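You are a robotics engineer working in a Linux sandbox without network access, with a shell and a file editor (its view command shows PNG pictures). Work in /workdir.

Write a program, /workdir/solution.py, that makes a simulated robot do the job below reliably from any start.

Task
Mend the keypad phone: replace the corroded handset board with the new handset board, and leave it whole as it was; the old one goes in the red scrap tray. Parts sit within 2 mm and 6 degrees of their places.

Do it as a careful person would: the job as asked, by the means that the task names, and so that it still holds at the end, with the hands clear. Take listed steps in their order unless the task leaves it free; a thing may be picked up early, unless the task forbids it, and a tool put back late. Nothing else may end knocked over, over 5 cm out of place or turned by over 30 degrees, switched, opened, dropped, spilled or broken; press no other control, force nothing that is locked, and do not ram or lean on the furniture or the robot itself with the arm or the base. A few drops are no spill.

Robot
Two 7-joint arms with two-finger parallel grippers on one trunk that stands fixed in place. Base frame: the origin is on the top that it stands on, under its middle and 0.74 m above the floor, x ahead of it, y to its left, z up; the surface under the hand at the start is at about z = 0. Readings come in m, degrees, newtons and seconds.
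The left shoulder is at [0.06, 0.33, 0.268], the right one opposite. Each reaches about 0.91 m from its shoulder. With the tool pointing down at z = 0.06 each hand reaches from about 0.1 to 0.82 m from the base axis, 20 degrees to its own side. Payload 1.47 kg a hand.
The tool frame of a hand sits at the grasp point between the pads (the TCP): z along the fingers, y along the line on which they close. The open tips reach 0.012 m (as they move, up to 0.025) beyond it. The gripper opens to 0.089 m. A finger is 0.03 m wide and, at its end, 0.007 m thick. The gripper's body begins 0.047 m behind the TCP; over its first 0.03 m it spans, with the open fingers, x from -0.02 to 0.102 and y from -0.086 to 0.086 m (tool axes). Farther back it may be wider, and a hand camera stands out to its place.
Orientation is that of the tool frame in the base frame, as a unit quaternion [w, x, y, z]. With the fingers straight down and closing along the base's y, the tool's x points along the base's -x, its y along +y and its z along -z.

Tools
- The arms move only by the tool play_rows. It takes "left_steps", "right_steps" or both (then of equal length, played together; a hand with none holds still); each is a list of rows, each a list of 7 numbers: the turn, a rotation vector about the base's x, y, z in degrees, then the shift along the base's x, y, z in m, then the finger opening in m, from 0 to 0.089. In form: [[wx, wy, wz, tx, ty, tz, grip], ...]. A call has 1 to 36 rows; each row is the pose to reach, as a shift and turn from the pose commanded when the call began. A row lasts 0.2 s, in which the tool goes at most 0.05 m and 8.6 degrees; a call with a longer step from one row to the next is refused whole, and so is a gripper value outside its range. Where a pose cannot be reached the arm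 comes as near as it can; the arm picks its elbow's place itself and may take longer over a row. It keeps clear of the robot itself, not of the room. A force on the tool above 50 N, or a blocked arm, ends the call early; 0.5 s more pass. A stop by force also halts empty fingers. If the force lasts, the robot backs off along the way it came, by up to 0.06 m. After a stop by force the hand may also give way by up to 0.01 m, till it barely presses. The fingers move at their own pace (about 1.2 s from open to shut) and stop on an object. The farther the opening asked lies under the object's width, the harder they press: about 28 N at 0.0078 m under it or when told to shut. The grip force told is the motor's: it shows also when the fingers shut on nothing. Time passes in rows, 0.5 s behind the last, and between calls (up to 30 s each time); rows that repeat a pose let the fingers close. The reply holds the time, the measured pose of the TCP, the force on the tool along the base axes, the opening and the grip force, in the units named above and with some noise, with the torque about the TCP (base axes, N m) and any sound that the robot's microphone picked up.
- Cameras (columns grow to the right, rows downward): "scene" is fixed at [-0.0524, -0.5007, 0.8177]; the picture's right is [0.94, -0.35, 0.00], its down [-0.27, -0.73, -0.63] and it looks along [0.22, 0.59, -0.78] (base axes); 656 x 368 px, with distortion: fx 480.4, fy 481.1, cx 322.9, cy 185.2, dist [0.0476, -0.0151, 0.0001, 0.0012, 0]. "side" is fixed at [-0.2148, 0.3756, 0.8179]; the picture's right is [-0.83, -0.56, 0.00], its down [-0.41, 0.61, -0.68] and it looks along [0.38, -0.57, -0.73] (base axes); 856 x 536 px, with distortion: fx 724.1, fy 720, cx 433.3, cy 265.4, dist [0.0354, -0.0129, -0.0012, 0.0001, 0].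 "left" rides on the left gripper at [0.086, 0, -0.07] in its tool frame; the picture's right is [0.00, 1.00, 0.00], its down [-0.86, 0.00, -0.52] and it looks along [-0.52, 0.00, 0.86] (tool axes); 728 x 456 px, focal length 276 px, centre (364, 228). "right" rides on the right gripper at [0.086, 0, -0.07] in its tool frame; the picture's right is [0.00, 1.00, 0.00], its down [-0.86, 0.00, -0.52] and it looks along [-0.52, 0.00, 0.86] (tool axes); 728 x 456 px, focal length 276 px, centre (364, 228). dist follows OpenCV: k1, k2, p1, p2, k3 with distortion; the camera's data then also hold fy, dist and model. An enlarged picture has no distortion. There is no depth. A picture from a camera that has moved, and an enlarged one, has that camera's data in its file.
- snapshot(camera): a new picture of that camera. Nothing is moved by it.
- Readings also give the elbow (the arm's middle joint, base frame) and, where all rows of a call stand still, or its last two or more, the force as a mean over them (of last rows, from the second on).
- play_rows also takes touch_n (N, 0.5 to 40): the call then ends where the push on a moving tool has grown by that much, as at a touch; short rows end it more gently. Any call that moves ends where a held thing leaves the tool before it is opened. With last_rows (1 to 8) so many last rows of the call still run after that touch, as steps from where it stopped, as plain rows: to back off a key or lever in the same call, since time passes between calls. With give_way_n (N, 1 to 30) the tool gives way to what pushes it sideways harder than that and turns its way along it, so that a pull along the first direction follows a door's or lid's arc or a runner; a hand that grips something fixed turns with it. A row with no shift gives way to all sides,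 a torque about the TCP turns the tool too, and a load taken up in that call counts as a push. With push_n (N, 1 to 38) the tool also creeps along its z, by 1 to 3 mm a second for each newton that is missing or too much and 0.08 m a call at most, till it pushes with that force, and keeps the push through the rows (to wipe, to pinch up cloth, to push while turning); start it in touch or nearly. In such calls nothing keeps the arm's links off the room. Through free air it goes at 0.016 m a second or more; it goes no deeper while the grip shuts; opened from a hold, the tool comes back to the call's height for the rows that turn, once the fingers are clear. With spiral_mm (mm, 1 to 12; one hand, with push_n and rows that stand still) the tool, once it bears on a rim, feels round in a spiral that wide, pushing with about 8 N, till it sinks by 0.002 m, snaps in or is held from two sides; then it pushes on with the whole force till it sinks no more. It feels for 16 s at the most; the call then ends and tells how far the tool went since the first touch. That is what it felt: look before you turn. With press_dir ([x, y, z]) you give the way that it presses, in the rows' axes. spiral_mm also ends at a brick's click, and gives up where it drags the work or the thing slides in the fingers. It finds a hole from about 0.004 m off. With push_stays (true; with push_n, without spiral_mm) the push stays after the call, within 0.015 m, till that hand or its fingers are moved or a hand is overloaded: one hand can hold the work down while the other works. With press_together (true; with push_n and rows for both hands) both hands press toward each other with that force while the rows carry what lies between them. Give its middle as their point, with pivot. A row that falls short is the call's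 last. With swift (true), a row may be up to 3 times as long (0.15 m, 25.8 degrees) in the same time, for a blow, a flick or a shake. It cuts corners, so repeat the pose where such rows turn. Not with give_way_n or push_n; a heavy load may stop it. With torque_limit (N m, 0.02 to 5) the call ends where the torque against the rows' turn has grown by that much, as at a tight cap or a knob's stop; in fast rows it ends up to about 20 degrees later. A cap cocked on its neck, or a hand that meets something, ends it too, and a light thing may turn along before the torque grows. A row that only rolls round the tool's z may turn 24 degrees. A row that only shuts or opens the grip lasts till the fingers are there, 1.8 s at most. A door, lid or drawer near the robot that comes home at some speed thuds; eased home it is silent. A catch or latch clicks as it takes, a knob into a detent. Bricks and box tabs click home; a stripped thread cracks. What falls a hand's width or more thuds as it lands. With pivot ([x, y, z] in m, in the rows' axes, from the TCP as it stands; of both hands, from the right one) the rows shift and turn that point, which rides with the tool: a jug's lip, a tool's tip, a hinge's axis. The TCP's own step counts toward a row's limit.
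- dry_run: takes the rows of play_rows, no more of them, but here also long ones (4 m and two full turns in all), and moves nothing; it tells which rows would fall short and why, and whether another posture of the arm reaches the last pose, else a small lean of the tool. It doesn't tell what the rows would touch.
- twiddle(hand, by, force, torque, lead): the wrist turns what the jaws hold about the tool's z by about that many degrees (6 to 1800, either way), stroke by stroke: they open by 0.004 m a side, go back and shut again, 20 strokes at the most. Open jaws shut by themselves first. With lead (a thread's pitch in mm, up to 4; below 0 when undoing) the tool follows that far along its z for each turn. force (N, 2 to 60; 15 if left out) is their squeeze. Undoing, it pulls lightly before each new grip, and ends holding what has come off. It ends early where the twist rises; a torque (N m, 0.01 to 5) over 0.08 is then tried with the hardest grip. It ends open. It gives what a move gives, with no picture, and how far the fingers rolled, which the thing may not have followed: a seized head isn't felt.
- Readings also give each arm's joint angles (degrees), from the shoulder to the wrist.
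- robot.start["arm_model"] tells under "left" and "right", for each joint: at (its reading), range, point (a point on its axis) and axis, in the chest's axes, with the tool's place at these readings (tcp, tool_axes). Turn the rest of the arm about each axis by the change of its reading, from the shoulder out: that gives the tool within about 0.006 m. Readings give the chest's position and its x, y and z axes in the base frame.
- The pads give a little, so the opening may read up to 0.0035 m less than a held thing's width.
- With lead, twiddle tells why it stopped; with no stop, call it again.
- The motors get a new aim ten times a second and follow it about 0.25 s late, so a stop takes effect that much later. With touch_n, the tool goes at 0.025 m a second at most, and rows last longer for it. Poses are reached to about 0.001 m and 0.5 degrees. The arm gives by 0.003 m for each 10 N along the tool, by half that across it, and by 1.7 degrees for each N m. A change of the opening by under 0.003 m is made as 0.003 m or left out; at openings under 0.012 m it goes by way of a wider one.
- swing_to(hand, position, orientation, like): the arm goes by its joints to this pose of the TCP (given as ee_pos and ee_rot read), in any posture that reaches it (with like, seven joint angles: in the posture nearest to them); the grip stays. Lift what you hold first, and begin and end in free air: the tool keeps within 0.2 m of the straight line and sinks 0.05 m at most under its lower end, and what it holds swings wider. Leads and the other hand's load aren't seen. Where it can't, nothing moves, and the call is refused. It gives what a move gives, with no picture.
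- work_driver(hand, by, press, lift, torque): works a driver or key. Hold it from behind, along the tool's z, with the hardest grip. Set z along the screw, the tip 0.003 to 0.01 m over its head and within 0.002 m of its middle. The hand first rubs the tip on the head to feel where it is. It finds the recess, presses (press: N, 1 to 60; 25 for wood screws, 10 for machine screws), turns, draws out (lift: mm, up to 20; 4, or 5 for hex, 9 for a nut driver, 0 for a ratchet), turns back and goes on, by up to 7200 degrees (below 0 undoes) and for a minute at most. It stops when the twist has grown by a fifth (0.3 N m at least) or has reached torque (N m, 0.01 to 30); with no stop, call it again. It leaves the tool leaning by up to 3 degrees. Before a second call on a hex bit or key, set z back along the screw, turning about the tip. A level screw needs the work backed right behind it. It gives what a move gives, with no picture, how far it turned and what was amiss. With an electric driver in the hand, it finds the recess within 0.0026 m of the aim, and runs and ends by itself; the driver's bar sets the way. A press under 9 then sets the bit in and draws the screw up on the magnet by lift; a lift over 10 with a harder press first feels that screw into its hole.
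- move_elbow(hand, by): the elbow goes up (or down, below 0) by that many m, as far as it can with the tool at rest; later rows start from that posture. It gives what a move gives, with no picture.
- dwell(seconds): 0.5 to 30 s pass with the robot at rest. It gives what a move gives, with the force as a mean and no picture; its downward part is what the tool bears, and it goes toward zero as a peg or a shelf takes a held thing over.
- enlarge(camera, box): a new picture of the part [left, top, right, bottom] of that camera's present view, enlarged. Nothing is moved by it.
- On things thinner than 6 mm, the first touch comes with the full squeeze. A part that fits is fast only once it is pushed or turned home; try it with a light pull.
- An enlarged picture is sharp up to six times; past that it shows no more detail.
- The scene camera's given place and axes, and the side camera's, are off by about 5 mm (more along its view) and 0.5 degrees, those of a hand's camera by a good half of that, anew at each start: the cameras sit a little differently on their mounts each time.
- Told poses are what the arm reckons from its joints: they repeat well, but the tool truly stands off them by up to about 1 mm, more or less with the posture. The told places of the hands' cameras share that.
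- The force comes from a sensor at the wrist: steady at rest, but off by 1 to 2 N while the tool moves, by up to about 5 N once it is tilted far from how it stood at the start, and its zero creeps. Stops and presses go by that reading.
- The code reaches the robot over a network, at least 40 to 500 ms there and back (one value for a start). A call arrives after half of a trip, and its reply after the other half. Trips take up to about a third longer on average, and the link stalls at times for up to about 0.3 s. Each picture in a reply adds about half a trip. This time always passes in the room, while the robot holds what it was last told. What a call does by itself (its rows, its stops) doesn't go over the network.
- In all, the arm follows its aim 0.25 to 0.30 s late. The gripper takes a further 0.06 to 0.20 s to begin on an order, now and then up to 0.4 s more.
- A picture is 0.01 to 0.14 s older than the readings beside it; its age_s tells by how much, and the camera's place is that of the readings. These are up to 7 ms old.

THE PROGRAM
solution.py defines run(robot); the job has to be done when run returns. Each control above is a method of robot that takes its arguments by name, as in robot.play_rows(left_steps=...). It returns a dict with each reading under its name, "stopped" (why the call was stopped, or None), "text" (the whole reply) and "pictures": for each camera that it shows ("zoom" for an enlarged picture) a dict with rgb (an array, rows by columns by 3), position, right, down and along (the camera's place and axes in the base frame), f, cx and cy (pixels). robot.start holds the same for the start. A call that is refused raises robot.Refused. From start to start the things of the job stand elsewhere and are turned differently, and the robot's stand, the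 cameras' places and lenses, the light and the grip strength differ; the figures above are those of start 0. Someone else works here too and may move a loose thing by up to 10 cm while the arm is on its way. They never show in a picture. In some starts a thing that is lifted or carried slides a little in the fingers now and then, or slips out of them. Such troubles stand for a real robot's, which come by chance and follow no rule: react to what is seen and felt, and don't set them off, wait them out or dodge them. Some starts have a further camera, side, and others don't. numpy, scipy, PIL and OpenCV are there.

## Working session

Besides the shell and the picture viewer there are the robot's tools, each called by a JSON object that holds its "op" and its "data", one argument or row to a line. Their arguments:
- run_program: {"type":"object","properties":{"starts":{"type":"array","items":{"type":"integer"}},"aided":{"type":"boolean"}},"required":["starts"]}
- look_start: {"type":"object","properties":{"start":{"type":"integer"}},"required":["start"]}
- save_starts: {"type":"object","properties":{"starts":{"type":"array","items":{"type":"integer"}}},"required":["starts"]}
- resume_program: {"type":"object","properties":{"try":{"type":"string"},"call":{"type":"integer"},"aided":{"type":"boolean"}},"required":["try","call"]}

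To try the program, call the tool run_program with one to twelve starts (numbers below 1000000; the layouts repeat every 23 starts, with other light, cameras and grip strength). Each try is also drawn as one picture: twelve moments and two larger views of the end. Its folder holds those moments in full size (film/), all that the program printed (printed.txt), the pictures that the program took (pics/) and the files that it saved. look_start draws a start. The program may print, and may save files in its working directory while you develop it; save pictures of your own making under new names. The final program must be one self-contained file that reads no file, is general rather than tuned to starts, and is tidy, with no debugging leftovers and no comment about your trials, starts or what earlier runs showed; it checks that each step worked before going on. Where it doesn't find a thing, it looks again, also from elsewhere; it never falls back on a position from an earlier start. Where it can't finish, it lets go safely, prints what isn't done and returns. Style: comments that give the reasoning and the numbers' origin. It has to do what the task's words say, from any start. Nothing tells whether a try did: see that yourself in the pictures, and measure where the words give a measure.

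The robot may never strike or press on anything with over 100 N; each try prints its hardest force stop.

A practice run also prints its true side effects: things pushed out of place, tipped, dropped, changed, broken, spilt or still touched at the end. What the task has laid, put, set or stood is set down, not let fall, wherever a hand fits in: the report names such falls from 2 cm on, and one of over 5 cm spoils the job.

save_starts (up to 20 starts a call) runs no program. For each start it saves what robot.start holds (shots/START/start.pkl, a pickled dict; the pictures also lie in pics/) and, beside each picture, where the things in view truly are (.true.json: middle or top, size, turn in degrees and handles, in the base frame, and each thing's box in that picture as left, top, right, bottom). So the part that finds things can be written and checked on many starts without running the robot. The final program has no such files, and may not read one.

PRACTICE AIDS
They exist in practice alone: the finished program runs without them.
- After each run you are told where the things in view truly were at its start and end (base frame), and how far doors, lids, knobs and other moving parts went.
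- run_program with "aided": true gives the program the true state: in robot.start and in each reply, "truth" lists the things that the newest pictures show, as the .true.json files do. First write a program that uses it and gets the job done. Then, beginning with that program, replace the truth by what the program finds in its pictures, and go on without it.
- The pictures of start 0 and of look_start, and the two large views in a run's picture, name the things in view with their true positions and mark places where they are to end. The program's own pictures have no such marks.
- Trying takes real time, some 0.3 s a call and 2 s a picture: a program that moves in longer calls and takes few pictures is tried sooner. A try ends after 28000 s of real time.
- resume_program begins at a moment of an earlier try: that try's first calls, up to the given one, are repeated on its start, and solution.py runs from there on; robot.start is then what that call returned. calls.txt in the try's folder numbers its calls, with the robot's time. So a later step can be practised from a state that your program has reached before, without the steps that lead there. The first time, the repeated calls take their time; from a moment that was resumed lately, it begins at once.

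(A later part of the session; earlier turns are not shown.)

```bash
cd /workdir; grep -B2 -A9 "keypad None" runs/029_start30/log.txt | grep "look\|>" | cut -c1-100; echo; grep "look v.*keypad" runs/029_start31/log.txt | cut -c1-100; grep -h "corroded.*q 0\.6" runs/029_start2[79]/log.txt runs/029_start30/log.txt | cut -c1-100
```

```text
    look v215 keypad None q 0.55 205
    look v219 keypad (189.90 185.39 8.01|-1.23 -1.02 -0.52) q 0.93 4
    look v221 keypad (190.03 185.51 6.51|-1.27 -0.11 -0.06) q 0.9 4

    look v043 keypad (163.65 -0.15 27.17|-0.01 -0.54 0.02) q 0.9 4
    look v047 keypad (163.59 -0.16 26.75|-0.01 -0.46 -0.03) q 0.9 4
    look v051 keypad (162.91 -0.99 37.81|0.05 -0.31 0.04) q 0.88 4
    look v053 keypad (163.08 180.29 37.84|-0.03 -0.27 -0.14) q 0.88 4
    look v061 keypad (151.95 182.51 3.31|-0.35 -14.73 0.39) q 0.68 205
    look v063 keypad None q 0.38 205
    look v067 keypad (134.88 185.21 7.00|0.76 -1.57 -0.04) q 1.0 4
    look v069 keypad (133.97 184.72 6.87|0.72 -0.62 -0.14) q 0.9 4
    look v073 keypad (133.75 184.70 6.97|0.75 -0.47 -0.08) q 0.88 4
    look v077 keypad (133.80 184.71 37.43|0.80 -0.08 -0.10) q 0.88 4
    look v079 keypad (162.89 179.52 37.29|-0.03 -0.00 -0.33) q 0.88 4
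    look v087 keypad (163.06 180.36 6.96|0.04 -0.74 0.11) q 0.9 4
    look v132 corroded board (188.73 0.14 42.79|-0.00 -0.31 -0.53) q 0.64 205
    look v125 corroded board (189.84 -0.06 41.80|-0.12 -0.17 -0.10) q 0.69 205
```

{"op": "run_program", "data": {
  "starts": [31,32,33,34,35,36,37,38,39,40,41,42]
}}

```text
start 31: the program ran to its end; ended at 607 s after 314 calls; force stops 0; side effects: none; picture: runs/030_start31/film.png
truly, at the start (base frame, m): new handset board middle [0.086, -0.101, 0.015], turned -89.0 degrees; keypad middle [0.163, 0.0, 0.031], turned -90.0 degrees; small display middle [0.211, 0.0, 0.029], turned -90.0 degrees; front cover middle [0.19, 0.0, 0.029], turned -90.0 degrees; scrap top [0.245, -0.216, 0.006], turned -83.0 degrees; leaflet middle [0.501, -0.09, 0.133], turned -91.0 degrees; cream cover rest middle [0.185, 0.185, 0.008], turned -90.0 degrees; red scrap tray middle [0.245, -0.216, 0.015], turned -83.0 degrees; clamp jaw middle [0.18, -0.451, 0.015], turned -90.0 degrees; leaflet middle [0.469, -0.74, 0.133], turned -90.0 degrees; grey clamp rest middle [0.185, -0.515, 0.008], turned -90.0 degrees
truly, at the end (base frame, m): new handset board middle [0.19, 0.0, 0.027], turned -90.0 degrees; keypad middle [0.163, 0.0, 0.031], turned -90.0 degrees; small display middle [0.211, 0.0, 0.029], turned -90.0 degrees; receiver capsule middle [0.239, 0.0, 0.029], turned -90.0 degrees; front cover middle [0.19, 0.0, 0.029], turned -90.0 degrees; corroded handset board middle [0.245, -0.217, 0.007], turned -173.0 degrees; scrap top [0.245, -0.216, 0.006], turned -83.0 degrees; washer middle [0.247, -0.492, 0.015], turned -90.0 degrees; thumb nut middle [0.247, -0.56, 0.014], turned -90.0 degrees;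 washer middle [0.247, -0.447, 0.015], turned -90.0 degrees; cleaned circuit board middle [0.185, -0.545, 0.015], turned -90.0 degrees; leaflet middle [0.469, -0.74, 0.133], turned -90.0 degrees; clamp jaw middle [0.18, -0.451, 0.015], turned -90.0 degrees; grey clamp rest middle [0.185, -0.515, 0.008], turned -90.0 degrees; mended orange phone middle [0.15, 0.465, 0.008], turned -90.0 degrees; brown return box inner wall middle [0.15, 0.577, 0.002], turned to -0.0 degrees (shut 90.0, open 0.0)
truly, parts that move: brown return box inner wall turns from 90 (shut) to 0 (open) degrees: -0 at the start, -0 to -0 on the way, -0 at the end; brown return box wall top turns from 90 (shut) to 0 (open) degrees: -0 at the start, -0 to -0 on the way, -0 at the end; brown return box front wall turns from 90 (shut) to 0 (open) degrees: -0 at the start, -0 to -0 on the way, -0 at the end

start 32: the program ran to its end; ended at 621 s after 360 calls; force stops 0; side effects: none; picture: runs/030_start32/film.png
truly, at the start (base frame, m): new handset board middle [0.074, -0.14, 0.015], turned -101.0 degrees; keypad middle [0.163, 0.0, 0.031], turned -90.0 degrees; small display middle [0.211, 0.0, 0.029], turned -90.0 degrees; front cover middle [0.19, 0.0, 0.029], turned -90.0 degrees; scrap top [0.243, -0.193, 0.006], turned -89.0 degrees; leaflet middle [0.502, 0.047, 0.133], turned -96.0 degrees; red scrap tray middle [0.243, -0.193, 0.015], turned -89.0 degrees; washer middle [0.247, -0.447, 0.015], turned -90.0 degrees; washer middle [0.247, -0.492, 0.015], turned -90.0 degrees; cream cover rest middle [0.185, 0.185, 0.008], turned -90.0 degrees; clamp jaw middle [0.18, -0.451, 0.015], turned -90.0 degrees; clamp jaw middle [0.12, -0.451, 0.015], turned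 -90.0 degrees; thumb nut middle [0.247, -0.56, 0.014], turned -90.0 degrees; grey clamp rest middle [0.185, -0.515, 0.008], turned -90.0 degrees; purple board rest middle [0.067, -0.177, 0.008], turned -101.0 degrees; cleaned circuit board middle [0.185, -0.545, 0.015], turned -90.0 degrees
truly, at the end (base frame, m): new handset board middle [0.19, 0.0, 0.027], turned -90.0 degrees; keypad middle [0.163, 0.0, 0.031], turned -90.0 degrees; small display middle [0.211, 0.0, 0.029], turned -90.0 degrees; receiver capsule middle [0.239, 0.0, 0.029], turned -90.0 degrees; front cover middle [0.19, 0.0, 0.029], turned -90.0 degrees; corroded handset board middle [0.243, -0.194, 0.007], turned -179.0 degrees; scrap top [0.243, -0.194, 0.006], turned -89.0 degrees; washer middle [0.247, -0.492, 0.015], turned -90.0 degrees; thumb nut middle [0.247, -0.56, 0.014], turned -90.0 degrees; washer middle [0.247, -0.447, 0.015], turned -90.0 degrees; cleaned circuit board middle [0.185, -0.545, 0.015], turned -90.0 degrees; brown return box right front ear middle [0.271, 0.631, 0.002], turned to -0.0 degrees (shut 90.0, open 0.0); leaflet middle [0.469, -0.74, 0.133], turned -90.0 degrees; clamp jaw middle [0.18, -0.451, 0.015], turned -90.0 degrees; grey clamp rest middle [0.185, -0.515, 0.008], turned -90.0 degrees; mended orange phone middle [0.15, 0.465, 0.008], turned -90.0 degrees
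truly, parts that move: brown return box right front ear turns from 90 (shut) to 0 (open) degrees: -0 at the start, -0 to -0 on the way, -0 at the end; brown return box inner wall turns from 90 (shut) to 0 (open) degrees: -0 at the start, -0 to -0 on the way, -0 at the end; brown return box wall top turns from 90 (shut) to 0 (open) degrees: -0 at the start, -0 to -0 on the way, -0 at the end; brown return box front wall turns from 90 (shut) to 0 (open) degrees: -0 at the start, -0 to -0 on the way, -0 at the end; brown return box right side turns from 90 (shut) to 0 (open) degrees: 0 at the start, 0 to 0 on the way, 0 at the end
Trying again: the front cover slipped out of the fingers.
Trying again: the receiver capsule does not go into its seat.

start 33: the program ran to its end; ended at 528 s after 302 calls; force stops 0; side effects: none; picture: runs/030_start33/film.png
truly, at the start (base frame, m): new handset board middle [0.052, -0.146, 0.015], turned -92.0 degrees; keypad middle [0.163, 0.0, 0.031], turned -90.0 degrees; small display middle [0.211, 0.0, 0.029], turned -90.0 degrees; front cover middle [0.19, 0.0, 0.029], turned -90.0 degrees; scrap top [0.268, -0.143, 0.006], turned -102.0 degrees; leaflet middle [0.459, -0.096, 0.133], turned -95.0 degrees; red scrap tray middle [0.268, -0.143, 0.015], turned -102.0 degrees; cream cover rest middle [0.185, 0.185, 0.008], turned -90.0 degrees; washer middle [0.247, -0.492, 0.015], turned -90.0 degrees; clamp jaw middle [0.18, -0.451, 0.015], turned -90.0 degrees
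truly, at the end (base frame, m): new handset board middle [0.19, 0.0, 0.027], turned -90.0 degrees; keypad middle [0.162, 0.0, 0.031], turned -90.0 degrees; small display middle [0.211, 0.0, 0.029], turned -90.0 degrees; receiver capsule middle [0.239, 0.0, 0.029], turned -89.0 degrees; front cover middle [0.19, 0.0, 0.029], turned -90.0 degrees; corroded handset board middle [0.267, -0.144, 0.007], turned 168.0 degrees; scrap top [0.268, -0.144, 0.006], turned -102.0 degrees; washer middle [0.247, -0.492, 0.015], turned -90.0 degrees; thumb nut middle [0.247, -0.56, 0.014], turned -90.0 degrees; washer middle [0.247, -0.447, 0.015], turned -90.0 degrees; cleaned circuit board middle [0.185, -0.545, 0.015], turned -90.0 degrees; brown return box right front ear middle [0.271, 0.631, 0.002], turned to -0.0 degrees (shut 90.0, open 0.0); leaflet middle [0.469, -0.74, 0.133], turned -90.0 degrees; clamp jaw middle [0.18, -0.451, 0.015], turned -90.0 degrees; grey clamp rest middle [0.185, -0.515, 0.008], turned -90.0 degrees; mended orange phone middle [0.15, 0.465, 0.008], turned -90.0 degrees
truly, parts that move: brown return box right front ear turns from 90 (shut) to 0 (open) degrees: -0 at the start, -0 to -0 on the way, -0 at the end; brown return box inner wall turns from 90 (shut) to 0 (open) degrees: -0 at the start, -0 to -0 on the way, -0 at the end; brown return box wall top turns from 90 (shut) to 0 (open) degrees: -0 at the start, -0 to -0 on the way, -0 at the end; brown return box front wall turns from 90 (shut) to 0 (open) degrees: -0 at the start, -0 to -0 on the way, -0 at the end; brown return box right side turns from 90 (shut) to 0 (open) degrees: 0 at the start, 0 to 0 on the way, 0 at the end; brown return box left front ear turns from 90 (shut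) to 0 (open) degrees: -0 at the start, -0 to -0 on the way, -0 at the end

start 34: the program ran to its end; ended at 468 s after 162 calls; force stops 0; side effects: none; picture: runs/030_start34/film.png
truly, at the start (base frame, m): new handset board middle [0.079, -0.15, 0.015], turned -94.0 degrees; keypad middle [0.163, 0.0, 0.031], turned -90.0 degrees; small display middle [0.211, 0.0, 0.029], turned -90.0 degrees; front cover middle [0.19, 0.0, 0.029], turned -90.0 degrees; scrap top [0.248, -0.181, 0.006], turned -88.0 degrees; leaflet middle [0.474, 0.015, 0.133], turned -83.0 degrees; red scrap tray middle [0.248, -0.181, 0.015], turned -88.0 degrees; cream cover rest middle [0.185, 0.185, 0.008], turned -90.0 degrees; washer middle [0.247, -0.447, 0.015], turned -90.0 degrees; washer middle [0.247, -0.492, 0.015], turned -90.0 degrees; clamp jaw middle [0.18, -0.451, 0.015], turned -90.0 degrees
truly, at the end (base frame, m): new handset board middle [0.079, -0.15, 0.015], turned -94.0 degrees; keypad middle [0.162, 0.179, 0.01], turned -90.0 degrees; small display middle [0.249, 0.182, 0.009], turned -90.0 degrees; receiver capsule middle [0.206, 0.192, 0.009], turned 89.0 degrees; front cover middle [0.218, 0.238, 0.01], turned -90.0 degrees; corroded handset board middle [0.19, 0.0, 0.027], turned -90.0 degrees; scrap top [0.248, -0.181, 0.006], turned -88.0 degrees; washer middle [0.247, -0.492, 0.015], turned -90.0 degrees; thumb nut middle [0.247, -0.56, 0.014], turned -90.0 degrees; washer middle [0.247, -0.447, 0.015], turned -90.0 degrees; cleaned circuit board middle [0.185, -0.545, 0.015], turned -90.0 degrees; brown return box right front ear middle [0.271, 0.631, 0.002], turned to -0.0 degrees (shut 90.0, open 0.0); leaflet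 middle [0.469, -0.74, 0.133], turned -90.0 degrees; clamp jaw middle [0.18, -0.451, 0.015], turned -90.0 degrees; grey clamp rest middle [0.185, -0.515, 0.008], turned -90.0 degrees; mended orange phone middle [0.15, 0.465, 0.008], turned -90.0 degrees
truly, parts that move: brown return box right front ear turns from 90 (shut) to 0 (open) degrees: -0 at the start, -0 to -0 on the way, -0 at the end; brown return box inner wall turns from 90 (shut) to 0 (open) degrees: -0 at the start, -0 to -0 on the way, -0 at the end; brown return box wall top turns from 90 (shut) to 0 (open) degrees: -0 at the start, -0 to -0 on the way, -0 at the end; brown return box front wall turns from 90 (shut) to 0 (open) degrees: -0 at the start, -0 to -0 on the way, -0 at the end; brown return box right side turns from 90 (shut) to 0 (open) degrees: 0 at the start, 0 to 0 on the way, 0 at the end
Trying again: the receiver capsule slipped out of the fingers.
Stopped: the receiver capsule is nowhere to be seen. Not done: take off the receiver capsule; scrap the corroded board; fit the new board; put back the receiver capsule; put back the display; put back the keypad; click the front cover on.

start 35: the program ran to its end; ended at 457 s after 153 calls; force stops 0; side effects: none; picture: runs/030_start35/film.png
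truly, at the start (base frame, m): new handset board middle [0.092, -0.117, 0.015], turned -102.0 degrees; keypad middle [0.163, 0.0, 0.031], turned -90.0 degrees; small display middle [0.211, 0.0, 0.029], turned -90.0 degrees; front cover middle [0.19, 0.0, 0.029], turned -90.0 degrees; scrap top [0.245, -0.2, 0.006], turned -79.0 degrees; leaflet middle [0.463, -0.102, 0.133], turned -85.0 degrees; red scrap tray middle [0.245, -0.2, 0.015], turned -79.0 degrees; washer middle [0.247, -0.447, 0.015], turned -90.0 degrees; washer middle [0.247, -0.492, 0.015], turned -90.0 degrees; cream cover rest middle [0.185, 0.185, 0.008], turned -90.0 degrees; clamp jaw middle [0.18, -0.451, 0.015], turned -90.0 degrees; purple board rest middle [0.084, -0.155, 0.008], turned -102.0 degrees; clamp jaw middle [0.12, -0.451, 0.015], turned -90.0 degrees; thumb nut middle [0.247, -0.56, 0.014], turned -90.0 degrees; grey clamp rest middle [0.185, -0.515, 0.008], turned -90.0 degrees
truly, at the end (base frame, m): new handset board middle [0.092, -0.117, 0.015], turned -102.0 degrees; keypad middle [0.161, 0.18, 0.01], turned -90.0 degrees; small display middle [0.249, 0.18, 0.009], turned -90.0 degrees; receiver capsule middle [0.228, 0.072, 0.004], turned -66.0 degrees; front cover middle [0.216, 0.238, 0.01], turned -90.0 degrees; corroded handset board middle [0.19, 0.0, 0.027], turned -90.0 degrees; scrap top [0.245, -0.2, 0.006], turned -79.0 degrees; washer middle [0.247, -0.492, 0.015], turned -90.0 degrees; thumb nut middle [0.247, -0.56, 0.014], turned -90.0 degrees; washer middle [0.247, -0.447, 0.015], turned -90.0 degrees; cleaned circuit board middle [0.185, -0.545, 0.015], turned -90.0 degrees; leaflet middle [0.469, -0.74, 0.133], turned -90.0 degrees; clamp jaw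 middle [0.18, -0.451, 0.015], turned -90.0 degrees; grey clamp rest middle [0.185, -0.515, 0.008], turned -90.0 degrees; copper heat sink middle [0.12, -0.555, 0.012], turned -90.0 degrees; clamp jaw middle [0.12, -0.451, 0.015], turned -90.0 degrees
truly, parts that move: brown return box inner wall turns from 90 (shut) to 0 (open) degrees: -0 at the start, -0 to -0 on the way, -0 at the end; brown return box wall top turns from 90 (shut) to 0 (open) degrees: -0 at the start, -0 to -0 on the way, -0 at the end; brown return box front wall turns from 90 (shut) to 0 (open) degrees: -0 at the start, -0 to -0 on the way, -0 at the end
Trying again: the receiver capsule slipped out of the fingers.
Stopped: the receiver capsule is nowhere to be seen. Not done: take off the receiver capsule; scrap the corroded board; fit the new board; put back the receiver capsule; put back the display; put back the keypad; click the front cover on.

start 36: the program ran to its end; ended at 876 s after 446 calls; force stops 0; side effects: none; picture: runs/030_start36/film.png
truly, at the start (base frame, m): new handset board middle [0.077, -0.13, 0.015], turned -105.0 degrees; keypad middle [0.163, 0.0, 0.031], turned -90.0 degrees; small display middle [0.211, 0.0, 0.029], turned -90.0 degrees; front cover middle [0.19, 0.0, 0.029], turned -90.0 degrees; scrap top [0.241, -0.185, 0.006], turned -103.0 degrees; leaflet middle [0.478, 0.077, 0.133], turned -89.0 degrees; red scrap tray middle [0.241, -0.185, 0.015], turned -103.0 degrees; washer middle [0.247, -0.447, 0.015], turned -90.0 degrees; washer middle [0.247, -0.492, 0.015], turned -90.0 degrees; clamp jaw middle [0.18, -0.451, 0.015], turned -90.0 degrees; cream cover rest middle [0.185, 0.185, 0.008], turned -90.0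 degrees; clamp jaw middle [0.12, -0.451, 0.015], turned -90.0 degrees; thumb nut middle [0.247, -0.56, 0.014], turned -90.0 degrees; grey clamp rest middle [0.185, -0.515, 0.008], turned -90.0 degrees; cleaned circuit board middle [0.185, -0.545, 0.015], turned -90.0 degrees; purple board rest middle [0.067, -0.167, 0.008], turned -105.0 degrees
truly, at the end (base frame, m): new handset board middle [0.19, 0.0, 0.027], turned -90.0 degrees; keypad middle [0.163, 0.0, 0.031], turned -90.0 degrees; small display middle [0.211, 0.0, 0.029], turned -90.0 degrees; receiver capsule middle [0.239, 0.0, 0.029], turned -91.0 degrees; front cover middle [0.19, 0.0, 0.029], turned -90.0 degrees; corroded handset board middle [0.24, -0.186, 0.007], turned 167.0 degrees; scrap top [0.241, -0.185, 0.006], turned -103.0 degrees; washer middle [0.247, -0.492, 0.015], turned -90.0 degrees; thumb nut middle [0.247, -0.56, 0.014], turned -90.0 degrees; washer middle [0.247, -0.447, 0.015], turned -90.0 degrees; cleaned circuit board middle [0.185, -0.545, 0.015], turned -90.0 degrees; leaflet middle [0.469, -0.74, 0.133], turned -90.0 degrees; brown return box right front ear middle [0.271, 0.631, 0.002], turned to -0.0 degrees (shut 90.0, open 0.0); clamp jaw middle [0.18, -0.451, 0.015], turned -90.0 degrees; grey clamp rest middle [0.185, -0.515, 0.008], turned -90.0 degrees; mended orange phone middle [0.15, 0.465, 0.008], turned -90.0 degrees
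truly, parts that move: brown return box right front ear turns from 90 (shut) to 0 (open) degrees: -0 at the start, -0 to -0 on the way, -0 at the end; brown return box inner wall turns from 90 (shut) to 0 (open) degrees: -0 at the start, -0 to -0 on the way, -0 at the end; brown return box wall top turns from 90 (shut) to 0 (open) degrees: -0 at the start, -0 to -0 on the way, -0 at the end; brown return box front wall turns from 90 (shut) to 0 (open) degrees: -0 at the start, -0 to -0 on the way, -0 at the end; brown return box right side turns from 90 (shut) to 0 (open) degrees: 0 at the start, 0 to 0 on the way, 0 at the end
Trying again: the receiver capsule slipped out of the fingers.
Trying again: the receiver capsule does not go into its seat.

start 37: the program ran to its end; ended at 696 s after 359 calls; force stops 0; side effects: none; picture: runs/030_start37/film.png
truly, at the start (base frame, m): new handset board middle [0.116, -0.129, 0.015], turned -89.0 degrees; keypad middle [0.163, 0.0, 0.031], turned -90.0 degrees; small display middle [0.211, 0.0, 0.029], turned -90.0 degrees; front cover middle [0.19, 0.0, 0.029], turned -90.0 degrees; scrap top [0.31, -0.042, 0.006], turned -86.0 degrees; leaflet middle [0.483, 0.099, 0.133], turned -92.0 degrees; red scrap tray middle [0.31, -0.042, 0.015], turned -86.0 degrees; washer middle [0.247, -0.447, 0.015], turned -90.0 degrees; cream cover rest middle [0.185, 0.185, 0.008], turned -90.0 degrees; washer middle [0.247, -0.492, 0.015], turned -90.0 degrees; clamp jaw middle [0.18, -0.451, 0.015], turned -90.0 degrees; thumb nut middle [0.247, -0.56, 0.014], turned -90.0 degrees; grey clamp rest middle [0.185, -0.515, 0.008], turned -90.0 degrees; purple board rest middle [0.117, -0.167, 0.008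], turned -89.0 degrees
truly, at the end (base frame, m): new handset board middle [0.19, 0.0, 0.027], turned -90.0 degrees; keypad middle [0.163, 0.0, 0.031], turned -90.0 degrees; small display middle [0.211, 0.0, 0.029], turned -90.0 degrees; receiver capsule middle [0.239, 0.0, 0.029], turned -90.0 degrees; front cover middle [0.19, 0.0, 0.029], turned -90.0 degrees; corroded handset board middle [0.31, -0.042, 0.007], turned -176.0 degrees; scrap top [0.31, -0.042, 0.006], turned -86.0 degrees; washer middle [0.247, -0.492, 0.015], turned -90.0 degrees; thumb nut middle [0.247, -0.56, 0.014], turned -90.0 degrees; washer middle [0.247, -0.447, 0.015], turned -90.0 degrees; cleaned circuit board middle [0.185, -0.545, 0.015], turned -90.0 degrees; leaflet middle [0.469, -0.74, 0.133], turned -90.0 degrees; brown return box right front ear middle [0.271, 0.631, 0.002], turned to -0.0 degrees (shut 90.0, open 0.0); clamp jaw middle [0.18, -0.451, 0.015], turned -90.0 degrees; grey clamp rest middle [0.185, -0.515, 0.008], turned -90.0 degrees; mended orange phone middle [0.15, 0.465, 0.008], turned -90.0 degrees
truly, parts that move: brown return box right front ear turns from 90 (shut) to 0 (open) degrees: -0 at the start, -0 to -0 on the way, -0 at the end; brown return box inner wall turns from 90 (shut) to 0 (open) degrees: -0 at the start, -0 to -0 on the way, -0 at the end; brown return box wall top turns from 90 (shut) to 0 (open) degrees: -0 at the start, -0 to -0 on the way, -0 at the end; brown return box front wall turns from 90 (shut) to 0 (open) degrees: -0 at the start, -0 to -0 on the way, -0 at the end; brown return box right side turns from 90 (shut) to 0 (open) degrees: 0 at the start, 0 to 0 on the way, 0 at the end

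start 38: the program ran to its end; ended at 525 s after 285 calls; force stops 0; side effects: none; picture: runs/030_start38/film.png
truly, at the start (base frame, m): new handset board middle [0.08, -0.133, 0.015], turned -95.0 degrees; keypad middle [0.163, 0.0, 0.031], turned -90.0 degrees; small display middle [0.211, 0.0, 0.029], turned -90.0 degrees; front cover middle [0.19, 0.0, 0.029], turned -90.0 degrees; scrap top [0.266, -0.225, 0.006], turned -97.0 degrees; leaflet middle [0.489, 0.012, 0.133], turned -96.0 degrees; red scrap tray middle [0.266, -0.225, 0.015], turned -97.0 degrees; cream cover rest middle [0.185, 0.185, 0.008], turned -90.0 degrees; washer middle [0.247, -0.447, 0.015], turned -90.0 degrees; washer middle [0.247, -0.492, 0.015], turned -90.0 degrees; clamp jaw middle [0.18, -0.451, 0.015], turned -90.0 degrees; clamp jaw middle [0.12, -0.451, 0.015], turned -90.0 degrees; thumb nut middle [0.247, -0.56, 0.014], turned -90.0 degrees; grey clamp rest middle [0.185, -0.515, 0.008], turned -90.0 degrees; cleaned circuit board middle [0.185, -0.545, 0.015], turned -90.0 degrees
truly, at the end (base frame, m): new handset board middle [0.19, 0.0, 0.027], turned -90.0 degrees; keypad middle [0.163, 0.0, 0.031], turned -90.0 degrees; small display middle [0.212, 0.0, 0.029], turned -90.0 degrees; receiver capsule middle [0.239, 0.0, 0.029], turned -90.0 degrees; front cover middle [0.19, 0.0, 0.029], turned -90.0 degrees; corroded handset board middle [0.266, -0.226, 0.007], turned 172.0 degrees; scrap top [0.266, -0.225, 0.006], turned -97.0 degrees; washer middle [0.247, -0.492, 0.015], turned -90.0 degrees; thumb nut middle [0.247, -0.56, 0.014], turned -90.0 degrees; washer middle [0.247, -0.447, 0.015], turned -90.0 degrees; cleaned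 circuit board middle [0.185, -0.545, 0.015], turned -90.0 degrees; leaflet middle [0.469, -0.74, 0.133], turned -90.0 degrees; brown return box right front ear middle [0.271, 0.631, 0.002], turned to -0.0 degrees (shut 90.0, open 0.0); clamp jaw middle [0.18, -0.451, 0.015], turned -90.0 degrees; grey clamp rest middle [0.185, -0.515, 0.008], turned -90.0 degrees; mended orange phone middle [0.15, 0.465, 0.008], turned -90.0 degrees
truly, parts that move: brown return box right front ear turns from 90 (shut) to 0 (open) degrees: -0 at the start, -0 to -0 on the way, -0 at the end; brown return box inner wall turns from 90 (shut) to 0 (open) degrees: -0 at the start, -0 to -0 on the way, -0 at the end; brown return box front wall turns from 90 (shut) to 0 (open) degrees: -0 at the start, -0 to -0 on the way, -0 at the end; brown return box left front ear turns from 90 (shut) to 0 (open) degrees: -0 at the start, -0 to -0 on the way, -0 at the end

start 39: the program ran to its end; ended at 498 s after 294 calls; force stops 0; side effects: none; picture: runs/030_start39/film.png
truly, at the start (base frame, m): new handset board middle [0.056, -0.118, 0.015], turned -86.0 degrees; keypad middle [0.163, 0.0, 0.031], turned -90.0 degrees; small display middle [0.211, 0.0, 0.029], turned -90.0 degrees; front cover middle [0.19, 0.0, 0.029], turned -90.0 degrees; scrap top [0.24, -0.193, 0.006], turned -91.0 degrees; leaflet middle [0.462, -0.091, 0.133], turned -90.0 degrees; red scrap tray middle [0.24, -0.193, 0.015], turned -91.0 degrees; cream cover rest middle [0.185, 0.185, 0.008], turned -90.0 degrees; grey clamp rest middle [0.185, -0.515, 0.008], turned -90.0 degrees
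truly, at the end (base frame, m): new handset board middle [0.19, 0.0, 0.027], turned -90.0 degrees; keypad middle [0.163, 0.0, 0.031], turned -90.0 degrees; small display middle [0.212, 0.0, 0.029], turned -90.0 degrees; receiver capsule middle [0.239, 0.0, 0.029], turned -90.0 degrees; front cover middle [0.19, 0.0, 0.029], turned -90.0 degrees; corroded handset board middle [0.241, -0.194, 0.007], turned 179.0 degrees; scrap top [0.24, -0.193, 0.006], turned -91.0 degrees; washer middle [0.247, -0.492, 0.015], turned -90.0 degrees; thumb nut middle [0.247, -0.56, 0.014], turned -90.0 degrees; washer middle [0.247, -0.447, 0.015], turned -90.0 degrees; cleaned circuit board middle [0.185, -0.545, 0.015], turned -90.0 degrees; leaflet middle [0.469, -0.74, 0.133], turned -90.0 degrees; clamp jaw middle [0.18, -0.451, 0.015], turned -90.0 degrees; grey clamp rest middle [0.185, -0.515, 0.008], turned -90.0 degrees; mended orange phone middle [0.15, 0.465, 0.008], turned -90.0 degrees; copper heat sink middle [0.12, -0.555, 0.012], turned -90.0 degrees
Trying again: the front cover slipped out of the fingers.

start 40: the program ran to its end; ended at 570 s after 291 calls; force stops 0; side effects: none; picture: runs/030_start40/film.png
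truly, at the start (base frame, m): new handset board middle [0.111, -0.131, 0.015], turned -110.0 degrees; keypad middle [0.163, 0.0, 0.031], turned -90.0 degrees; small display middle [0.211, 0.0, 0.029], turned -90.0 degrees; front cover middle [0.19, 0.0, 0.029], turned -90.0 degrees; scrap top [0.268, -0.158, 0.006], turned -108.0 degrees; leaflet middle [0.467, 0.001, 0.133], turned -85.0 degrees; red scrap tray middle [0.268, -0.158, 0.015], turned -108.0 degrees; cream cover rest middle [0.185, 0.185, 0.008], turned -90.0 degrees; washer middle [0.247, -0.447, 0.015], turned -90.0 degrees; washer middle [0.247, -0.492, 0.015], turned -90.0 degrees; clamp jaw middle [0.18, -0.451, 0.015], turned -90.0 degrees; purple board rest middle [0.098, -0.167, 0.008], turned -110.0 degrees
truly, at the end (base frame, m): new handset board middle [0.19, 0.0, 0.027], turned -90.0 degrees; keypad middle [0.163, 0.0, 0.031], turned -90.0 degrees; small display middle [0.211, 0.0, 0.029], turned -90.0 degrees; receiver capsule middle [0.239, 0.0, 0.029], turned -90.0 degrees; front cover middle [0.19, 0.0, 0.029], turned -90.0 degrees; corroded handset board middle [0.268, -0.158, 0.007], turned 162.0 degrees; scrap top [0.268, -0.158, 0.006], turned -108.0 degrees; washer middle [0.247, -0.492, 0.015], turned -90.0 degrees; thumb nut middle [0.247, -0.56, 0.014], turned -90.0 degrees; washer middle [0.247, -0.447, 0.015], turned -90.0 degrees; cleaned circuit board middle [0.185, -0.545, 0.015], turned -90.0 degrees; brown return box right front ear middle [0.271, 0.631, 0.002], turned to -0.0 degrees (shut 90.0, open 0.0); leaflet middle [0.469, -0.74, 0.133], turned -90.0 degrees; clamp jaw middle [0.18, -0.451, 0.015], turned -90.0 degrees; grey clamp rest middle [0.185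, -0.515, 0.008], turned -90.0 degrees; mended orange phone middle [0.15, 0.465, 0.008], turned -90.0 degrees
truly, parts that move: brown return box right front ear turns from 90 (shut) to 0 (open) degrees: -0 at the start, -0 to -0 on the way, -0 at the end; brown return box inner wall turns from 90 (shut) to 0 (open) degrees: -0 at the start, -0 to -0 on the way, -0 at the end; brown return box wall top turns from 90 (shut) to 0 (open) degrees: -0 at the start, -0 to -0 on the way, -0 at the end; brown return box front wall turns from 90 (shut) to 0 (open) degrees: -0 at the start, -0 to -0 on the way, -0 at the end; brown return box right side turns from 90 (shut) to 0 (open) degrees: 0 at the start, 0 to 0 on the way, 0 at the end

start 41: the program ran to its end; ended at 579 s after 317 calls; force stops 0; side effects: none; picture: runs/030_start41/film.png
truly, at the start (base frame, m): new handset board middle [0.064, -0.138, 0.015], turned -98.0 degrees; keypad middle [0.163, 0.0, 0.031], turned -90.0 degrees; small display middle [0.211, 0.0, 0.029], turned -90.0 degrees; front cover middle [0.19, 0.0, 0.029], turned -90.0 degrees; scrap top [0.261, -0.174, 0.006], turned -112.0 degrees; leaflet middle [0.466, 0.094, 0.133], turned -94.0 degrees; red scrap tray middle [0.261, -0.174, 0.015], turned -112.0 degrees; cream cover rest middle [0.185, 0.185, 0.008], turned -90.0 degrees; washer middle [0.247, -0.447, 0.015], turned -90.0 degrees; washer middle [0.247, -0.492, 0.015], turned -90.0 degrees; clamp jaw middle [0.18, -0.451, 0.015], turned -90.0 degrees
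truly, at the end (base frame, m): new handset board middle [0.19, 0.0, 0.027], turned -90.0 degrees; keypad middle [0.163, 0.0, 0.031], turned -90.0 degrees; small display middle [0.211, 0.0, 0.029], turned -90.0 degrees; receiver capsule middle [0.239, 0.0, 0.029], turned -90.0 degrees; front cover middle [0.19, 0.0, 0.029], turned -90.0 degrees; corroded handset board middle [0.261, -0.175, 0.007], turned 158.0 degrees; scrap top [0.261, -0.174, 0.006], turned -112.0 degrees; washer middle [0.247, -0.492, 0.015], turned -90.0 degrees; thumb nut middle [0.247, -0.56, 0.014], turned -90.0 degrees; washer middle [0.247, -0.447, 0.015], turned -90.0 degrees; cleaned circuit board middle [0.185, -0.545, 0.015], turned -90.0 degrees; leaflet middle [0.469, -0.74, 0.133], turned -90.0 degrees; brown return box right front ear middle [0.271, 0.631, 0.002], turned to -0.0 degrees (shut 90.0, open 0.0); clamp jaw middle [0.18, -0.451, 0.015], turned -90.0 degrees; grey clamp rest middle [0.185, -0.515, 0.008], turned -90.0 degrees; mended orange phone middle [0.15, 0.465, 0.008], turned -90.0 degrees
truly, parts that move: brown return box right front ear turns from 90 (shut) to 0 (open) degrees: -0 at the start, -0 to -0 on the way, -0 at the end; brown return box inner wall turns from 90 (shut) to 0 (open) degrees: -0 at the start, -0 to -0 on the way, -0 at the end; brown return box wall top turns from 90 (shut) to 0 (open) degrees: -0 at the start, -0 to -0 on the way, -0 at the end; brown return box front wall turns from 90 (shut) to 0 (open) degrees: -0 at the start, -0 to -0 on the way, -0 at the end; brown return box right side turns from 90 (shut) to 0 (open) degrees: 0 at the start, 0 to 0 on the way, 0 at the end; brown return box left front ear turns from 90 (shut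) to 0 (open) degrees: -0 at the start, -0 to -0 on the way, -0 at the end
Trying again: the keypad slipped out of the fingers.

start 42: the program ran to its end; ended at 548 s after 332 calls; force stops 0; side effects: none; picture: runs/030_start42/film.png
truly, at the start (base frame, m): new handset board middle [0.106, -0.13, 0.015], turned -98.0 degrees; keypad middle [0.163, 0.0, 0.031], turned -90.0 degrees; small display middle [0.211, 0.0, 0.029], turned -90.0 degrees; front cover middle [0.19, 0.0, 0.029], turned -90.0 degrees; scrap top [0.275, -0.165, 0.006], turned -73.0 degrees; leaflet middle [0.46, 0.002, 0.133], turned -92.0 degrees; red scrap tray middle [0.275, -0.165, 0.015], turned -73.0 degrees; washer middle [0.247, -0.447, 0.015], turned -90.0 degrees; washer middle [0.247, -0.492, 0.015], turned -90.0 degrees; cream cover rest middle [0.185, 0.185, 0.008], turned -90.0 degrees; clamp jaw middle [0.18, -0.451, 0.015], turned -90.0 degrees; clamp jaw middle [0.12, -0.451, 0.015], turned -90.0 degrees; thumb nut middle [0.247, -0.56, 0.014], turned -90.0 degrees; purple board rest middle [0.101, -0.168, 0.008], turned -98.0 degrees; grey clamp rest middle [0.185, -0.515, 0.008], turned -90.0 degrees; cleaned circuit board middle [0.185, -0.545, 0.015], turned -90.0 degrees
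truly, at the end (base frame, m): new handset board middle [0.19, 0.0, 0.027], turned -90.0 degrees; keypad middle [0.163, 0.0, 0.031], turned -90.0 degrees; small display middle [0.211, 0.0, 0.029], turned -90.0 degrees; receiver capsule middle [0.239, 0.0, 0.029], turned -91.0 degrees; front cover middle [0.19, 0.0, 0.029], turned -90.0 degrees; corroded handset board middle [0.275, -0.166, 0.007], turned -163.0 degrees; scrap top [0.275, -0.165, 0.006], turned -73.0 degrees; washer middle [0.247, -0.492, 0.015], turned -90.0 degrees; thumb nut middle [0.247, -0.56, 0.014], turned -90.0 degrees; washer middle [0.247, -0.447, 0.015], turned -90.0 degrees; cleaned circuit board middle [0.185, -0.545, 0.015], turned -90.0 degrees; brown return box right front ear middle [0.271, 0.631, 0.002], turned to -0.0 degrees (shut 90.0, open 0.0); leaflet middle [0.469, -0.74, 0.133], turned -90.0 degrees; clamp jaw middle [0.18, -0.451, 0.015], turned -90.0 degrees; grey clamp rest middle [0.185, -0.515, 0.008], turned -90.0 degrees; brown return box inner wall middle [0.15, 0.577, 0.002], turned to -0.0 degrees (shut 90.0, open 0.0)
truly, parts that move: brown return box right front ear turns from 90 (shut) to 0 (open) degrees: -0 at the start, -0 to -0 on the way, -0 at the end; brown return box inner wall turns from 90 (shut) to 0 (open) degrees: -0 at the start, -0 to -0 on the way, -0 at the end; brown return box wall top turns from 90 (shut) to 0 (open) degrees: -0 at the start, -0 to -0 on the way, -0 at the end; brown return box front wall turns from 90 (shut) to 0 (open) degrees: -0 at the start, -0 to -0 on the way, -0 at the end; brown return box right side turns from 90 (shut) to 0 (open) degrees: 0 at the start, 0 to 0 on the way, 0 at the end; brown return box left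 front ear turns from 90 (shut) to 0 (open) degrees: -0 at the start, -0 to -0 on the way, -0 at the end
Trying again: the receiver capsule does not go into its seat.
```

```bash
cd /workdir; ls; wc -l dev/*.py; cat dev/p1_geometry.py dev/p2_vision.py
```

```text
dev
pics
runs
shots
solution.py
start0
    34 dev/cal.py
    39 dev/cal2.py
    41 dev/cal3.py
   169 dev/core.py
    53 dev/dbg.py
    49 dev/drop.py
    21 dev/e1.py
    23 dev/e10.py
    17 dev/e11.py
    60 dev/e12.py
    21 dev/e2.py
    27 dev/e3.py
    15 dev/e4.py
    32 dev/e5.py
    29 dev/e6.py
    18 dev/e7.py
    25 dev/e8.py
    45 dev/e9.py
    28 dev/kin.py
    74 dev/lib.py
    15 dev/models.py
    19 dev/mont.py
     7 dev/mont2.py
    86 dev/p1_geometry.py
   154 dev/p2_vision.py
   170 dev/p3_things.py
   343 dev/p4_hand.py
   144 dev/p5_task.py
    19 dev/rect.py
    10 dev/res.py
    18 dev/sm.py
    72 dev/vis.py
    16 dev/vt.py
    17 dev/x1.py
    12 dev/x2.py
    31 dev/x3.py
  1953 total
"""Mend the keypad phone: put the new handset board in place of the corroded one.

The phone is a stack in a vice: shell, board, then receiver capsule, display and keypad in
fences on the board, and the front cover, which pulls off and clicks on (see the leaflet).
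The right hand lays the upper parts out on the cream rest, the left hand changes the boards,
and the right hand builds the stack up again. Each hand works across the middle, since it
cannot point down close to its own shoulder.

The fences leave less than a millimetre of play, so every part is measured with the hand's
camera before it is gripped, while it is held, and after it is laid; heights are felt.

Lengths are in mm and angles in degrees; poses are 4 x 4 matrices. A thing's frame lies in
the middle of its underside, with x toward the phone's earpiece and z up.
"""
from contextlib import suppress
from dataclasses import dataclass, replace
from functools import partial
from itertools import product
from operator import itemgetter

import cv2
import numpy as np
from numpy.linalg import inv, norm
from scipy.spatial.transform import Rotation


class Mishap(Exception):
    """A step did not work, but a new look and a new grip may mend it."""


class Stuck(Exception):
    """The job cannot go on."""


# ---------------------------------------------------------------------------------- poses

def pose(x=0.0, y=0.0, z=0.0, yaw=0.0, pitch=0.0, roll=0.0):
    matrix = np.eye(4)
    matrix[:3, :3] = Rotation.from_euler("ZYX", [yaw, pitch, roll], degrees=True).as_matrix()
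    matrix[:3, 3] = x, y, z
    return matrix


def carry(frame, points):
    """Points given in a frame, in the axes that the frame itself is given in."""
    return np.asarray(points, float) @ frame[:3, :3].T + frame[:3, 3]


def shift_between(start, end):
    return end[:3, 3] - start[:3, 3]


def turn_between(start, end):
    """The rotation vector, about the base's axes, that leads from one pose to another."""
    return Rotation.from_matrix(end[:3, :3] @ start[:3, :3].T).as_rotvec(degrees=True)


def moved(frame, shift=(0, 0, 0), turn=(0, 0, 0)):
    """A pose shifted along the base's axes and turned about them on its own origin."""
    result = frame.copy()
    result[:3, :3] = Rotation.from_rotvec(turn, degrees=True).as_matrix() @ frame[:3, :3]
    result[:3, 3] += shift
    return result


def raised(frame, height):
    return moved(frame, (0, 0, height))


def heading(frame):
    return np.degrees(np.arctan2(frame[1, 0], frame[0, 0]))


def tilt(frame):
    return np.degrees(np.arccos(np.clip(frame[2, 2], -1, 1)))


def level(frame):
    return pose(*frame[:3, 3], yaw=heading(frame))


def facing(frame, yaw):
    """Of the two poses of a thing that is alike at both ends, the one nearer to a heading."""
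    return frame if np.cos(np.radians(heading(frame) - yaw)) >= 0 else frame @ pose(yaw=180)


# --------------------------------------------------------------------------------- seeing
# A thing is known by its edges. Each probe is a short piece of an edge whose inner side has
# more of some tint than its outer side; that holds in any light and under any colour cast.

LIGHT = np.array([1, 1, 1]) / 3
DARK = -LIGHT
RED = np.array([1, -1, 0])
SCARLET = np.array([1, -1.3, 0])  # cream has none of this
GREEN = np.array([-0.5, 1, -0.5])
AMBER = np.array([1, 0, -1])
OLIVE = np.array([-0.3, 2, -1.3])

PROBE = np.dtype([("at", float, 3), ("along", float, 3), ("out", float, 3),
                  ("tint", float, 3), ("size", float), ("wall", float)])


def edge(start, end, out, tint, size, wall=0.0):
    """Probes about every 4 mm along an edge of a feature that is `size` across.

    `wall` is the height of a side of the same tint below the edge (below 0 in a window).
    """
    start, end = np.array(start, float), np.array(end, float)
    count = int(np.clip(norm(end - start) / 4, 1, 10))
    step = (end - start) / count
    return np.array([(start + (i + 0.5) * step, 0.35 * step, out, tint, size, wall)
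                     for i in range(count)], PROBE)


def patch(x, y, z, length, width, tint, wall=0.0):
    """Probes round a level rectangle, but for its corners, which may be rounded."""
    middle, size = np.array([x, y, z]), min(length, width)
    sides = []
    for axis, depth, span in (((1, 0, 0), length, width), ((0, 1, 0), width, length)):
        half = np.cross((0, 0, 1), axis) * (span / 2 - size / 10)
        for out in (np.array(axis), -np.array(axis)):
            centre = middle + out * depth / 2
            sides.append(edge(centre - half, centre + half, out, tint, size, wall))
    return np.concatenate(sides)


class View:
    """An enlarged picture (these have no distortion) and the pose of its camera."""

    def __init__(self, picture, mount_error):
        self.rgb = cv2.GaussianBlur(picture["rgb"].astype(np.float32), (0, 0), 0.8)
        self.focal = picture["f"]
        self.centre = np.array([picture["cx"], picture["cy"]]) - 0.5  # to pixel indices
        self.told = pose(*np.multiply(picture["position"], 1000))
        axes = np.transpose([picture["right"], picture["down"], picture["along"]])
        self.told[:3, :3] = Rotation.from_matrix(axes).as_matrix()
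        self.camera = self.told @ mount_error

    def colours(self, points):
        """The colours seen at points in space; NaN outside the picture."""
        local = carry(inv(self.camera), points)
        pixels = self.centre + self.focal * local[..., :2] / np.maximum(local[..., 2:], 1)
        rows = pixels.reshape(-1, points.shape[-2], 2).astype(np.float32)
        return cv2.remap(self.rgb, rows, None, cv2.INTER_LINEAR,
                         borderValue=(np.nan,) * 3).reshape(points.shape)

    def pixel(self, frame):
        """The size of a pixel at that place."""
        return norm(shift_between(self.camera, frame)) / self.focal

    def share(self, probes, frame, tint):
        """How much of the area within an outline has some of a tint."""
        rings = np.sqrt(np.linspace((0.05, 0.05, 1), (0.8, 0.8, 1), 10))
        return np.mean(self.colours(carry(frame, probes["at"] * rings[:, None])) @ tint > 0)

    def candidates(self, probes, frame, span, swing, grain, count):
        """The likeliest poses within `span` and `swing` of a frame, in that frame's plane.

        The picture is laid flat on the plane and the probes are slid and turned over it,
        in steps that move none of them by more than `grain`.
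        """
        probes = probes[probes["size"] >= 2 * grain]
        cell = grain / 1.5
        radius = norm(probes["at"][:, :2], axis=1).max()
        reach, margin = int(span / cell) + 1, int((radius + grain) / cell) + 2
        ticks = np.arange(-reach - margin, reach + margin + 1) * cell
        grid = np.broadcast_arrays(ticks[:, None], ticks, probes["at"][:, 2].max())
        plan = cv2.GaussianBlur(self.colours(carry(frame, np.stack(grid, -1))), (0, 0), 0.6)
        tints, which = np.unique(probes["tint"], axis=0, return_inverse=True)
        layers = [plan @ tint.astype(np.float32) for tint in tints]
        side = 2 * reach + 1
        found = []
        for yaw in np.linspace(-swing, swing, 2 * int(np.radians(swing) * radius / grain) + 3):
            inner, outer = (carry(pose(yaw=yaw), probes["at"] + way * grain * probes["out"])
                            for way in (-1, 1))
            corners = np.rint(np.hstack([inner[:, :2], outer[:, :2]]) / cell).astype(int) + margin
            score = np.zeros((side, side), np.float32)
            for k, (a, b, c, d) in zip(which.ravel(), corners):
                step = layers[k][a:a + side, b:b + side] - layers[k][c:c + side, d:d + side]
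                step = np.fmax(step, 0) ** 2
                score += step / (step + 20 ** 2)  # so that no one glaring edge outvotes the rest
            score = cv2.GaussianBlur(score, (0, 0), 1)
            rows, columns = np.nonzero(score == cv2.dilate(score, np.ones((9, 9), np.uint8)))
            for n in np.argsort(-score[rows, columns])[:count]:
                found.append((score[rows[n], columns[n]],
                              (rows[n] - reach) * cell, (columns[n] - reach) * cell, yaw))
        picked = []
        for _, x, y, yaw in sorted(found, reverse=True):
            if len(picked) < count and all(
                    np.hypot(x - u, y - v) > 4 * grain or np.cos(np.radians(yaw - w)) < 0.8
                    for u, v, w in picked):
                picked.append((x, y, yaw))
        return [frame @ pose(x, y, 0, yaw) for x, y, yaw in picked]

    def edge_offsets(self, probes, frame, reach):
        """How far out from each probe, within `reach`, its edge shows, and whether it does."""
        # Where a wall faces the camera, the outline runs along its foot.
        eye = carry(inv(frame), self.camera[:3, 3])
        in_sight = np.sum((eye - probes["at"]) * probes["out"], 1) * probes["wall"] > 0
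        at = carry(frame, probes["at"] - np.outer(in_sight * np.abs(probes["wall"]), (0, 0, 1)))
        along, out = probes["along"] @ frame[:3, :3].T, probes["out"] @ frame[:3, :3].T
        gap = max(reach / 4, 1.5 * self.pixel(frame))
        offsets = np.linspace(-reach, reach, 33)
        lines = at[:, None] + np.linspace(-1, 1, 7)[:, None] * along[:, None]
        inner, outer = (
            self.colours(lines[:, :, None] + (offsets + way * gap)[:, None] * out[:, None, None])
            for way in (-1, 1))
        steps = np.nan_to_num(np.einsum("psc,pc->ps", (inner - outer).mean(1), probes["tint"]))
        peak, where = steps.max(1), steps.argmax(1)
        weight = np.fmax(steps - 0.7 * peak[:, None], 0)
        weight *= np.abs(offsets - offsets[where, None]) < 2 * gap
        shows = (peak > 8) & (where > 0) & (where < 32)  # 8 levels is well over the grain
        return at, along, out, weight @ offsets / (weight.sum(1) + 1e-9), shows

    def fit(self, probes, guess, grain, lean=3.0, swing=10.0):
        """The pose that lays the probes on their edges, and the share of them that agree.

        Each edge and the camera span a plane in which its probe has to lie. The search for
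        edges narrows round by round, stray ones lose their weight, and what the picture
        leaves open stays near the guess (by 20 mm, `lean` and `swing`).
        """
        frame, finest = guess, max(0.4, grain / 5, 2 * self.pixel(guess))
        for reach in (*np.geomspace(1.5 * grain, finest, 5), finest):
            used = probes[probes["size"] >= min(4 / 3 * reach, probes["size"].max())]
            at, along, out, offset, shows = self.edge_offsets(used, frame, reach)
            normal = np.cross(at + offset[:, None] * out - self.camera[:3, 3], along)
            normal /= norm(normal, axis=1, keepdims=True)
            effect = np.hstack([normal, np.radians(np.cross(at - frame[:3, 3], normal))])
            error = offset * np.sum(normal * out, 1)
            prior = np.diag((reach / 4 / np.array([20, 20, 20, lean, lean, swing])) ** 2)
            back = np.r_[shift_between(frame, guess), turn_between(frame, guess)]
            change = np.zeros(6)
            for scale in np.array([1, 0.5, 0.25, 0.25, 0.25]) * reach:
                weighted = effect.T * shows / (1 + ((effect @ change - error) / scale) ** 2)
                change = np.linalg.solve(weighted @ effect + prior,
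                                         weighted @ error + prior @ back)
            frame = moved(frame, change[:3], change[3:])
        return frame, np.mean(shows & (np.abs(effect @ change - error) < reach / 2))
```

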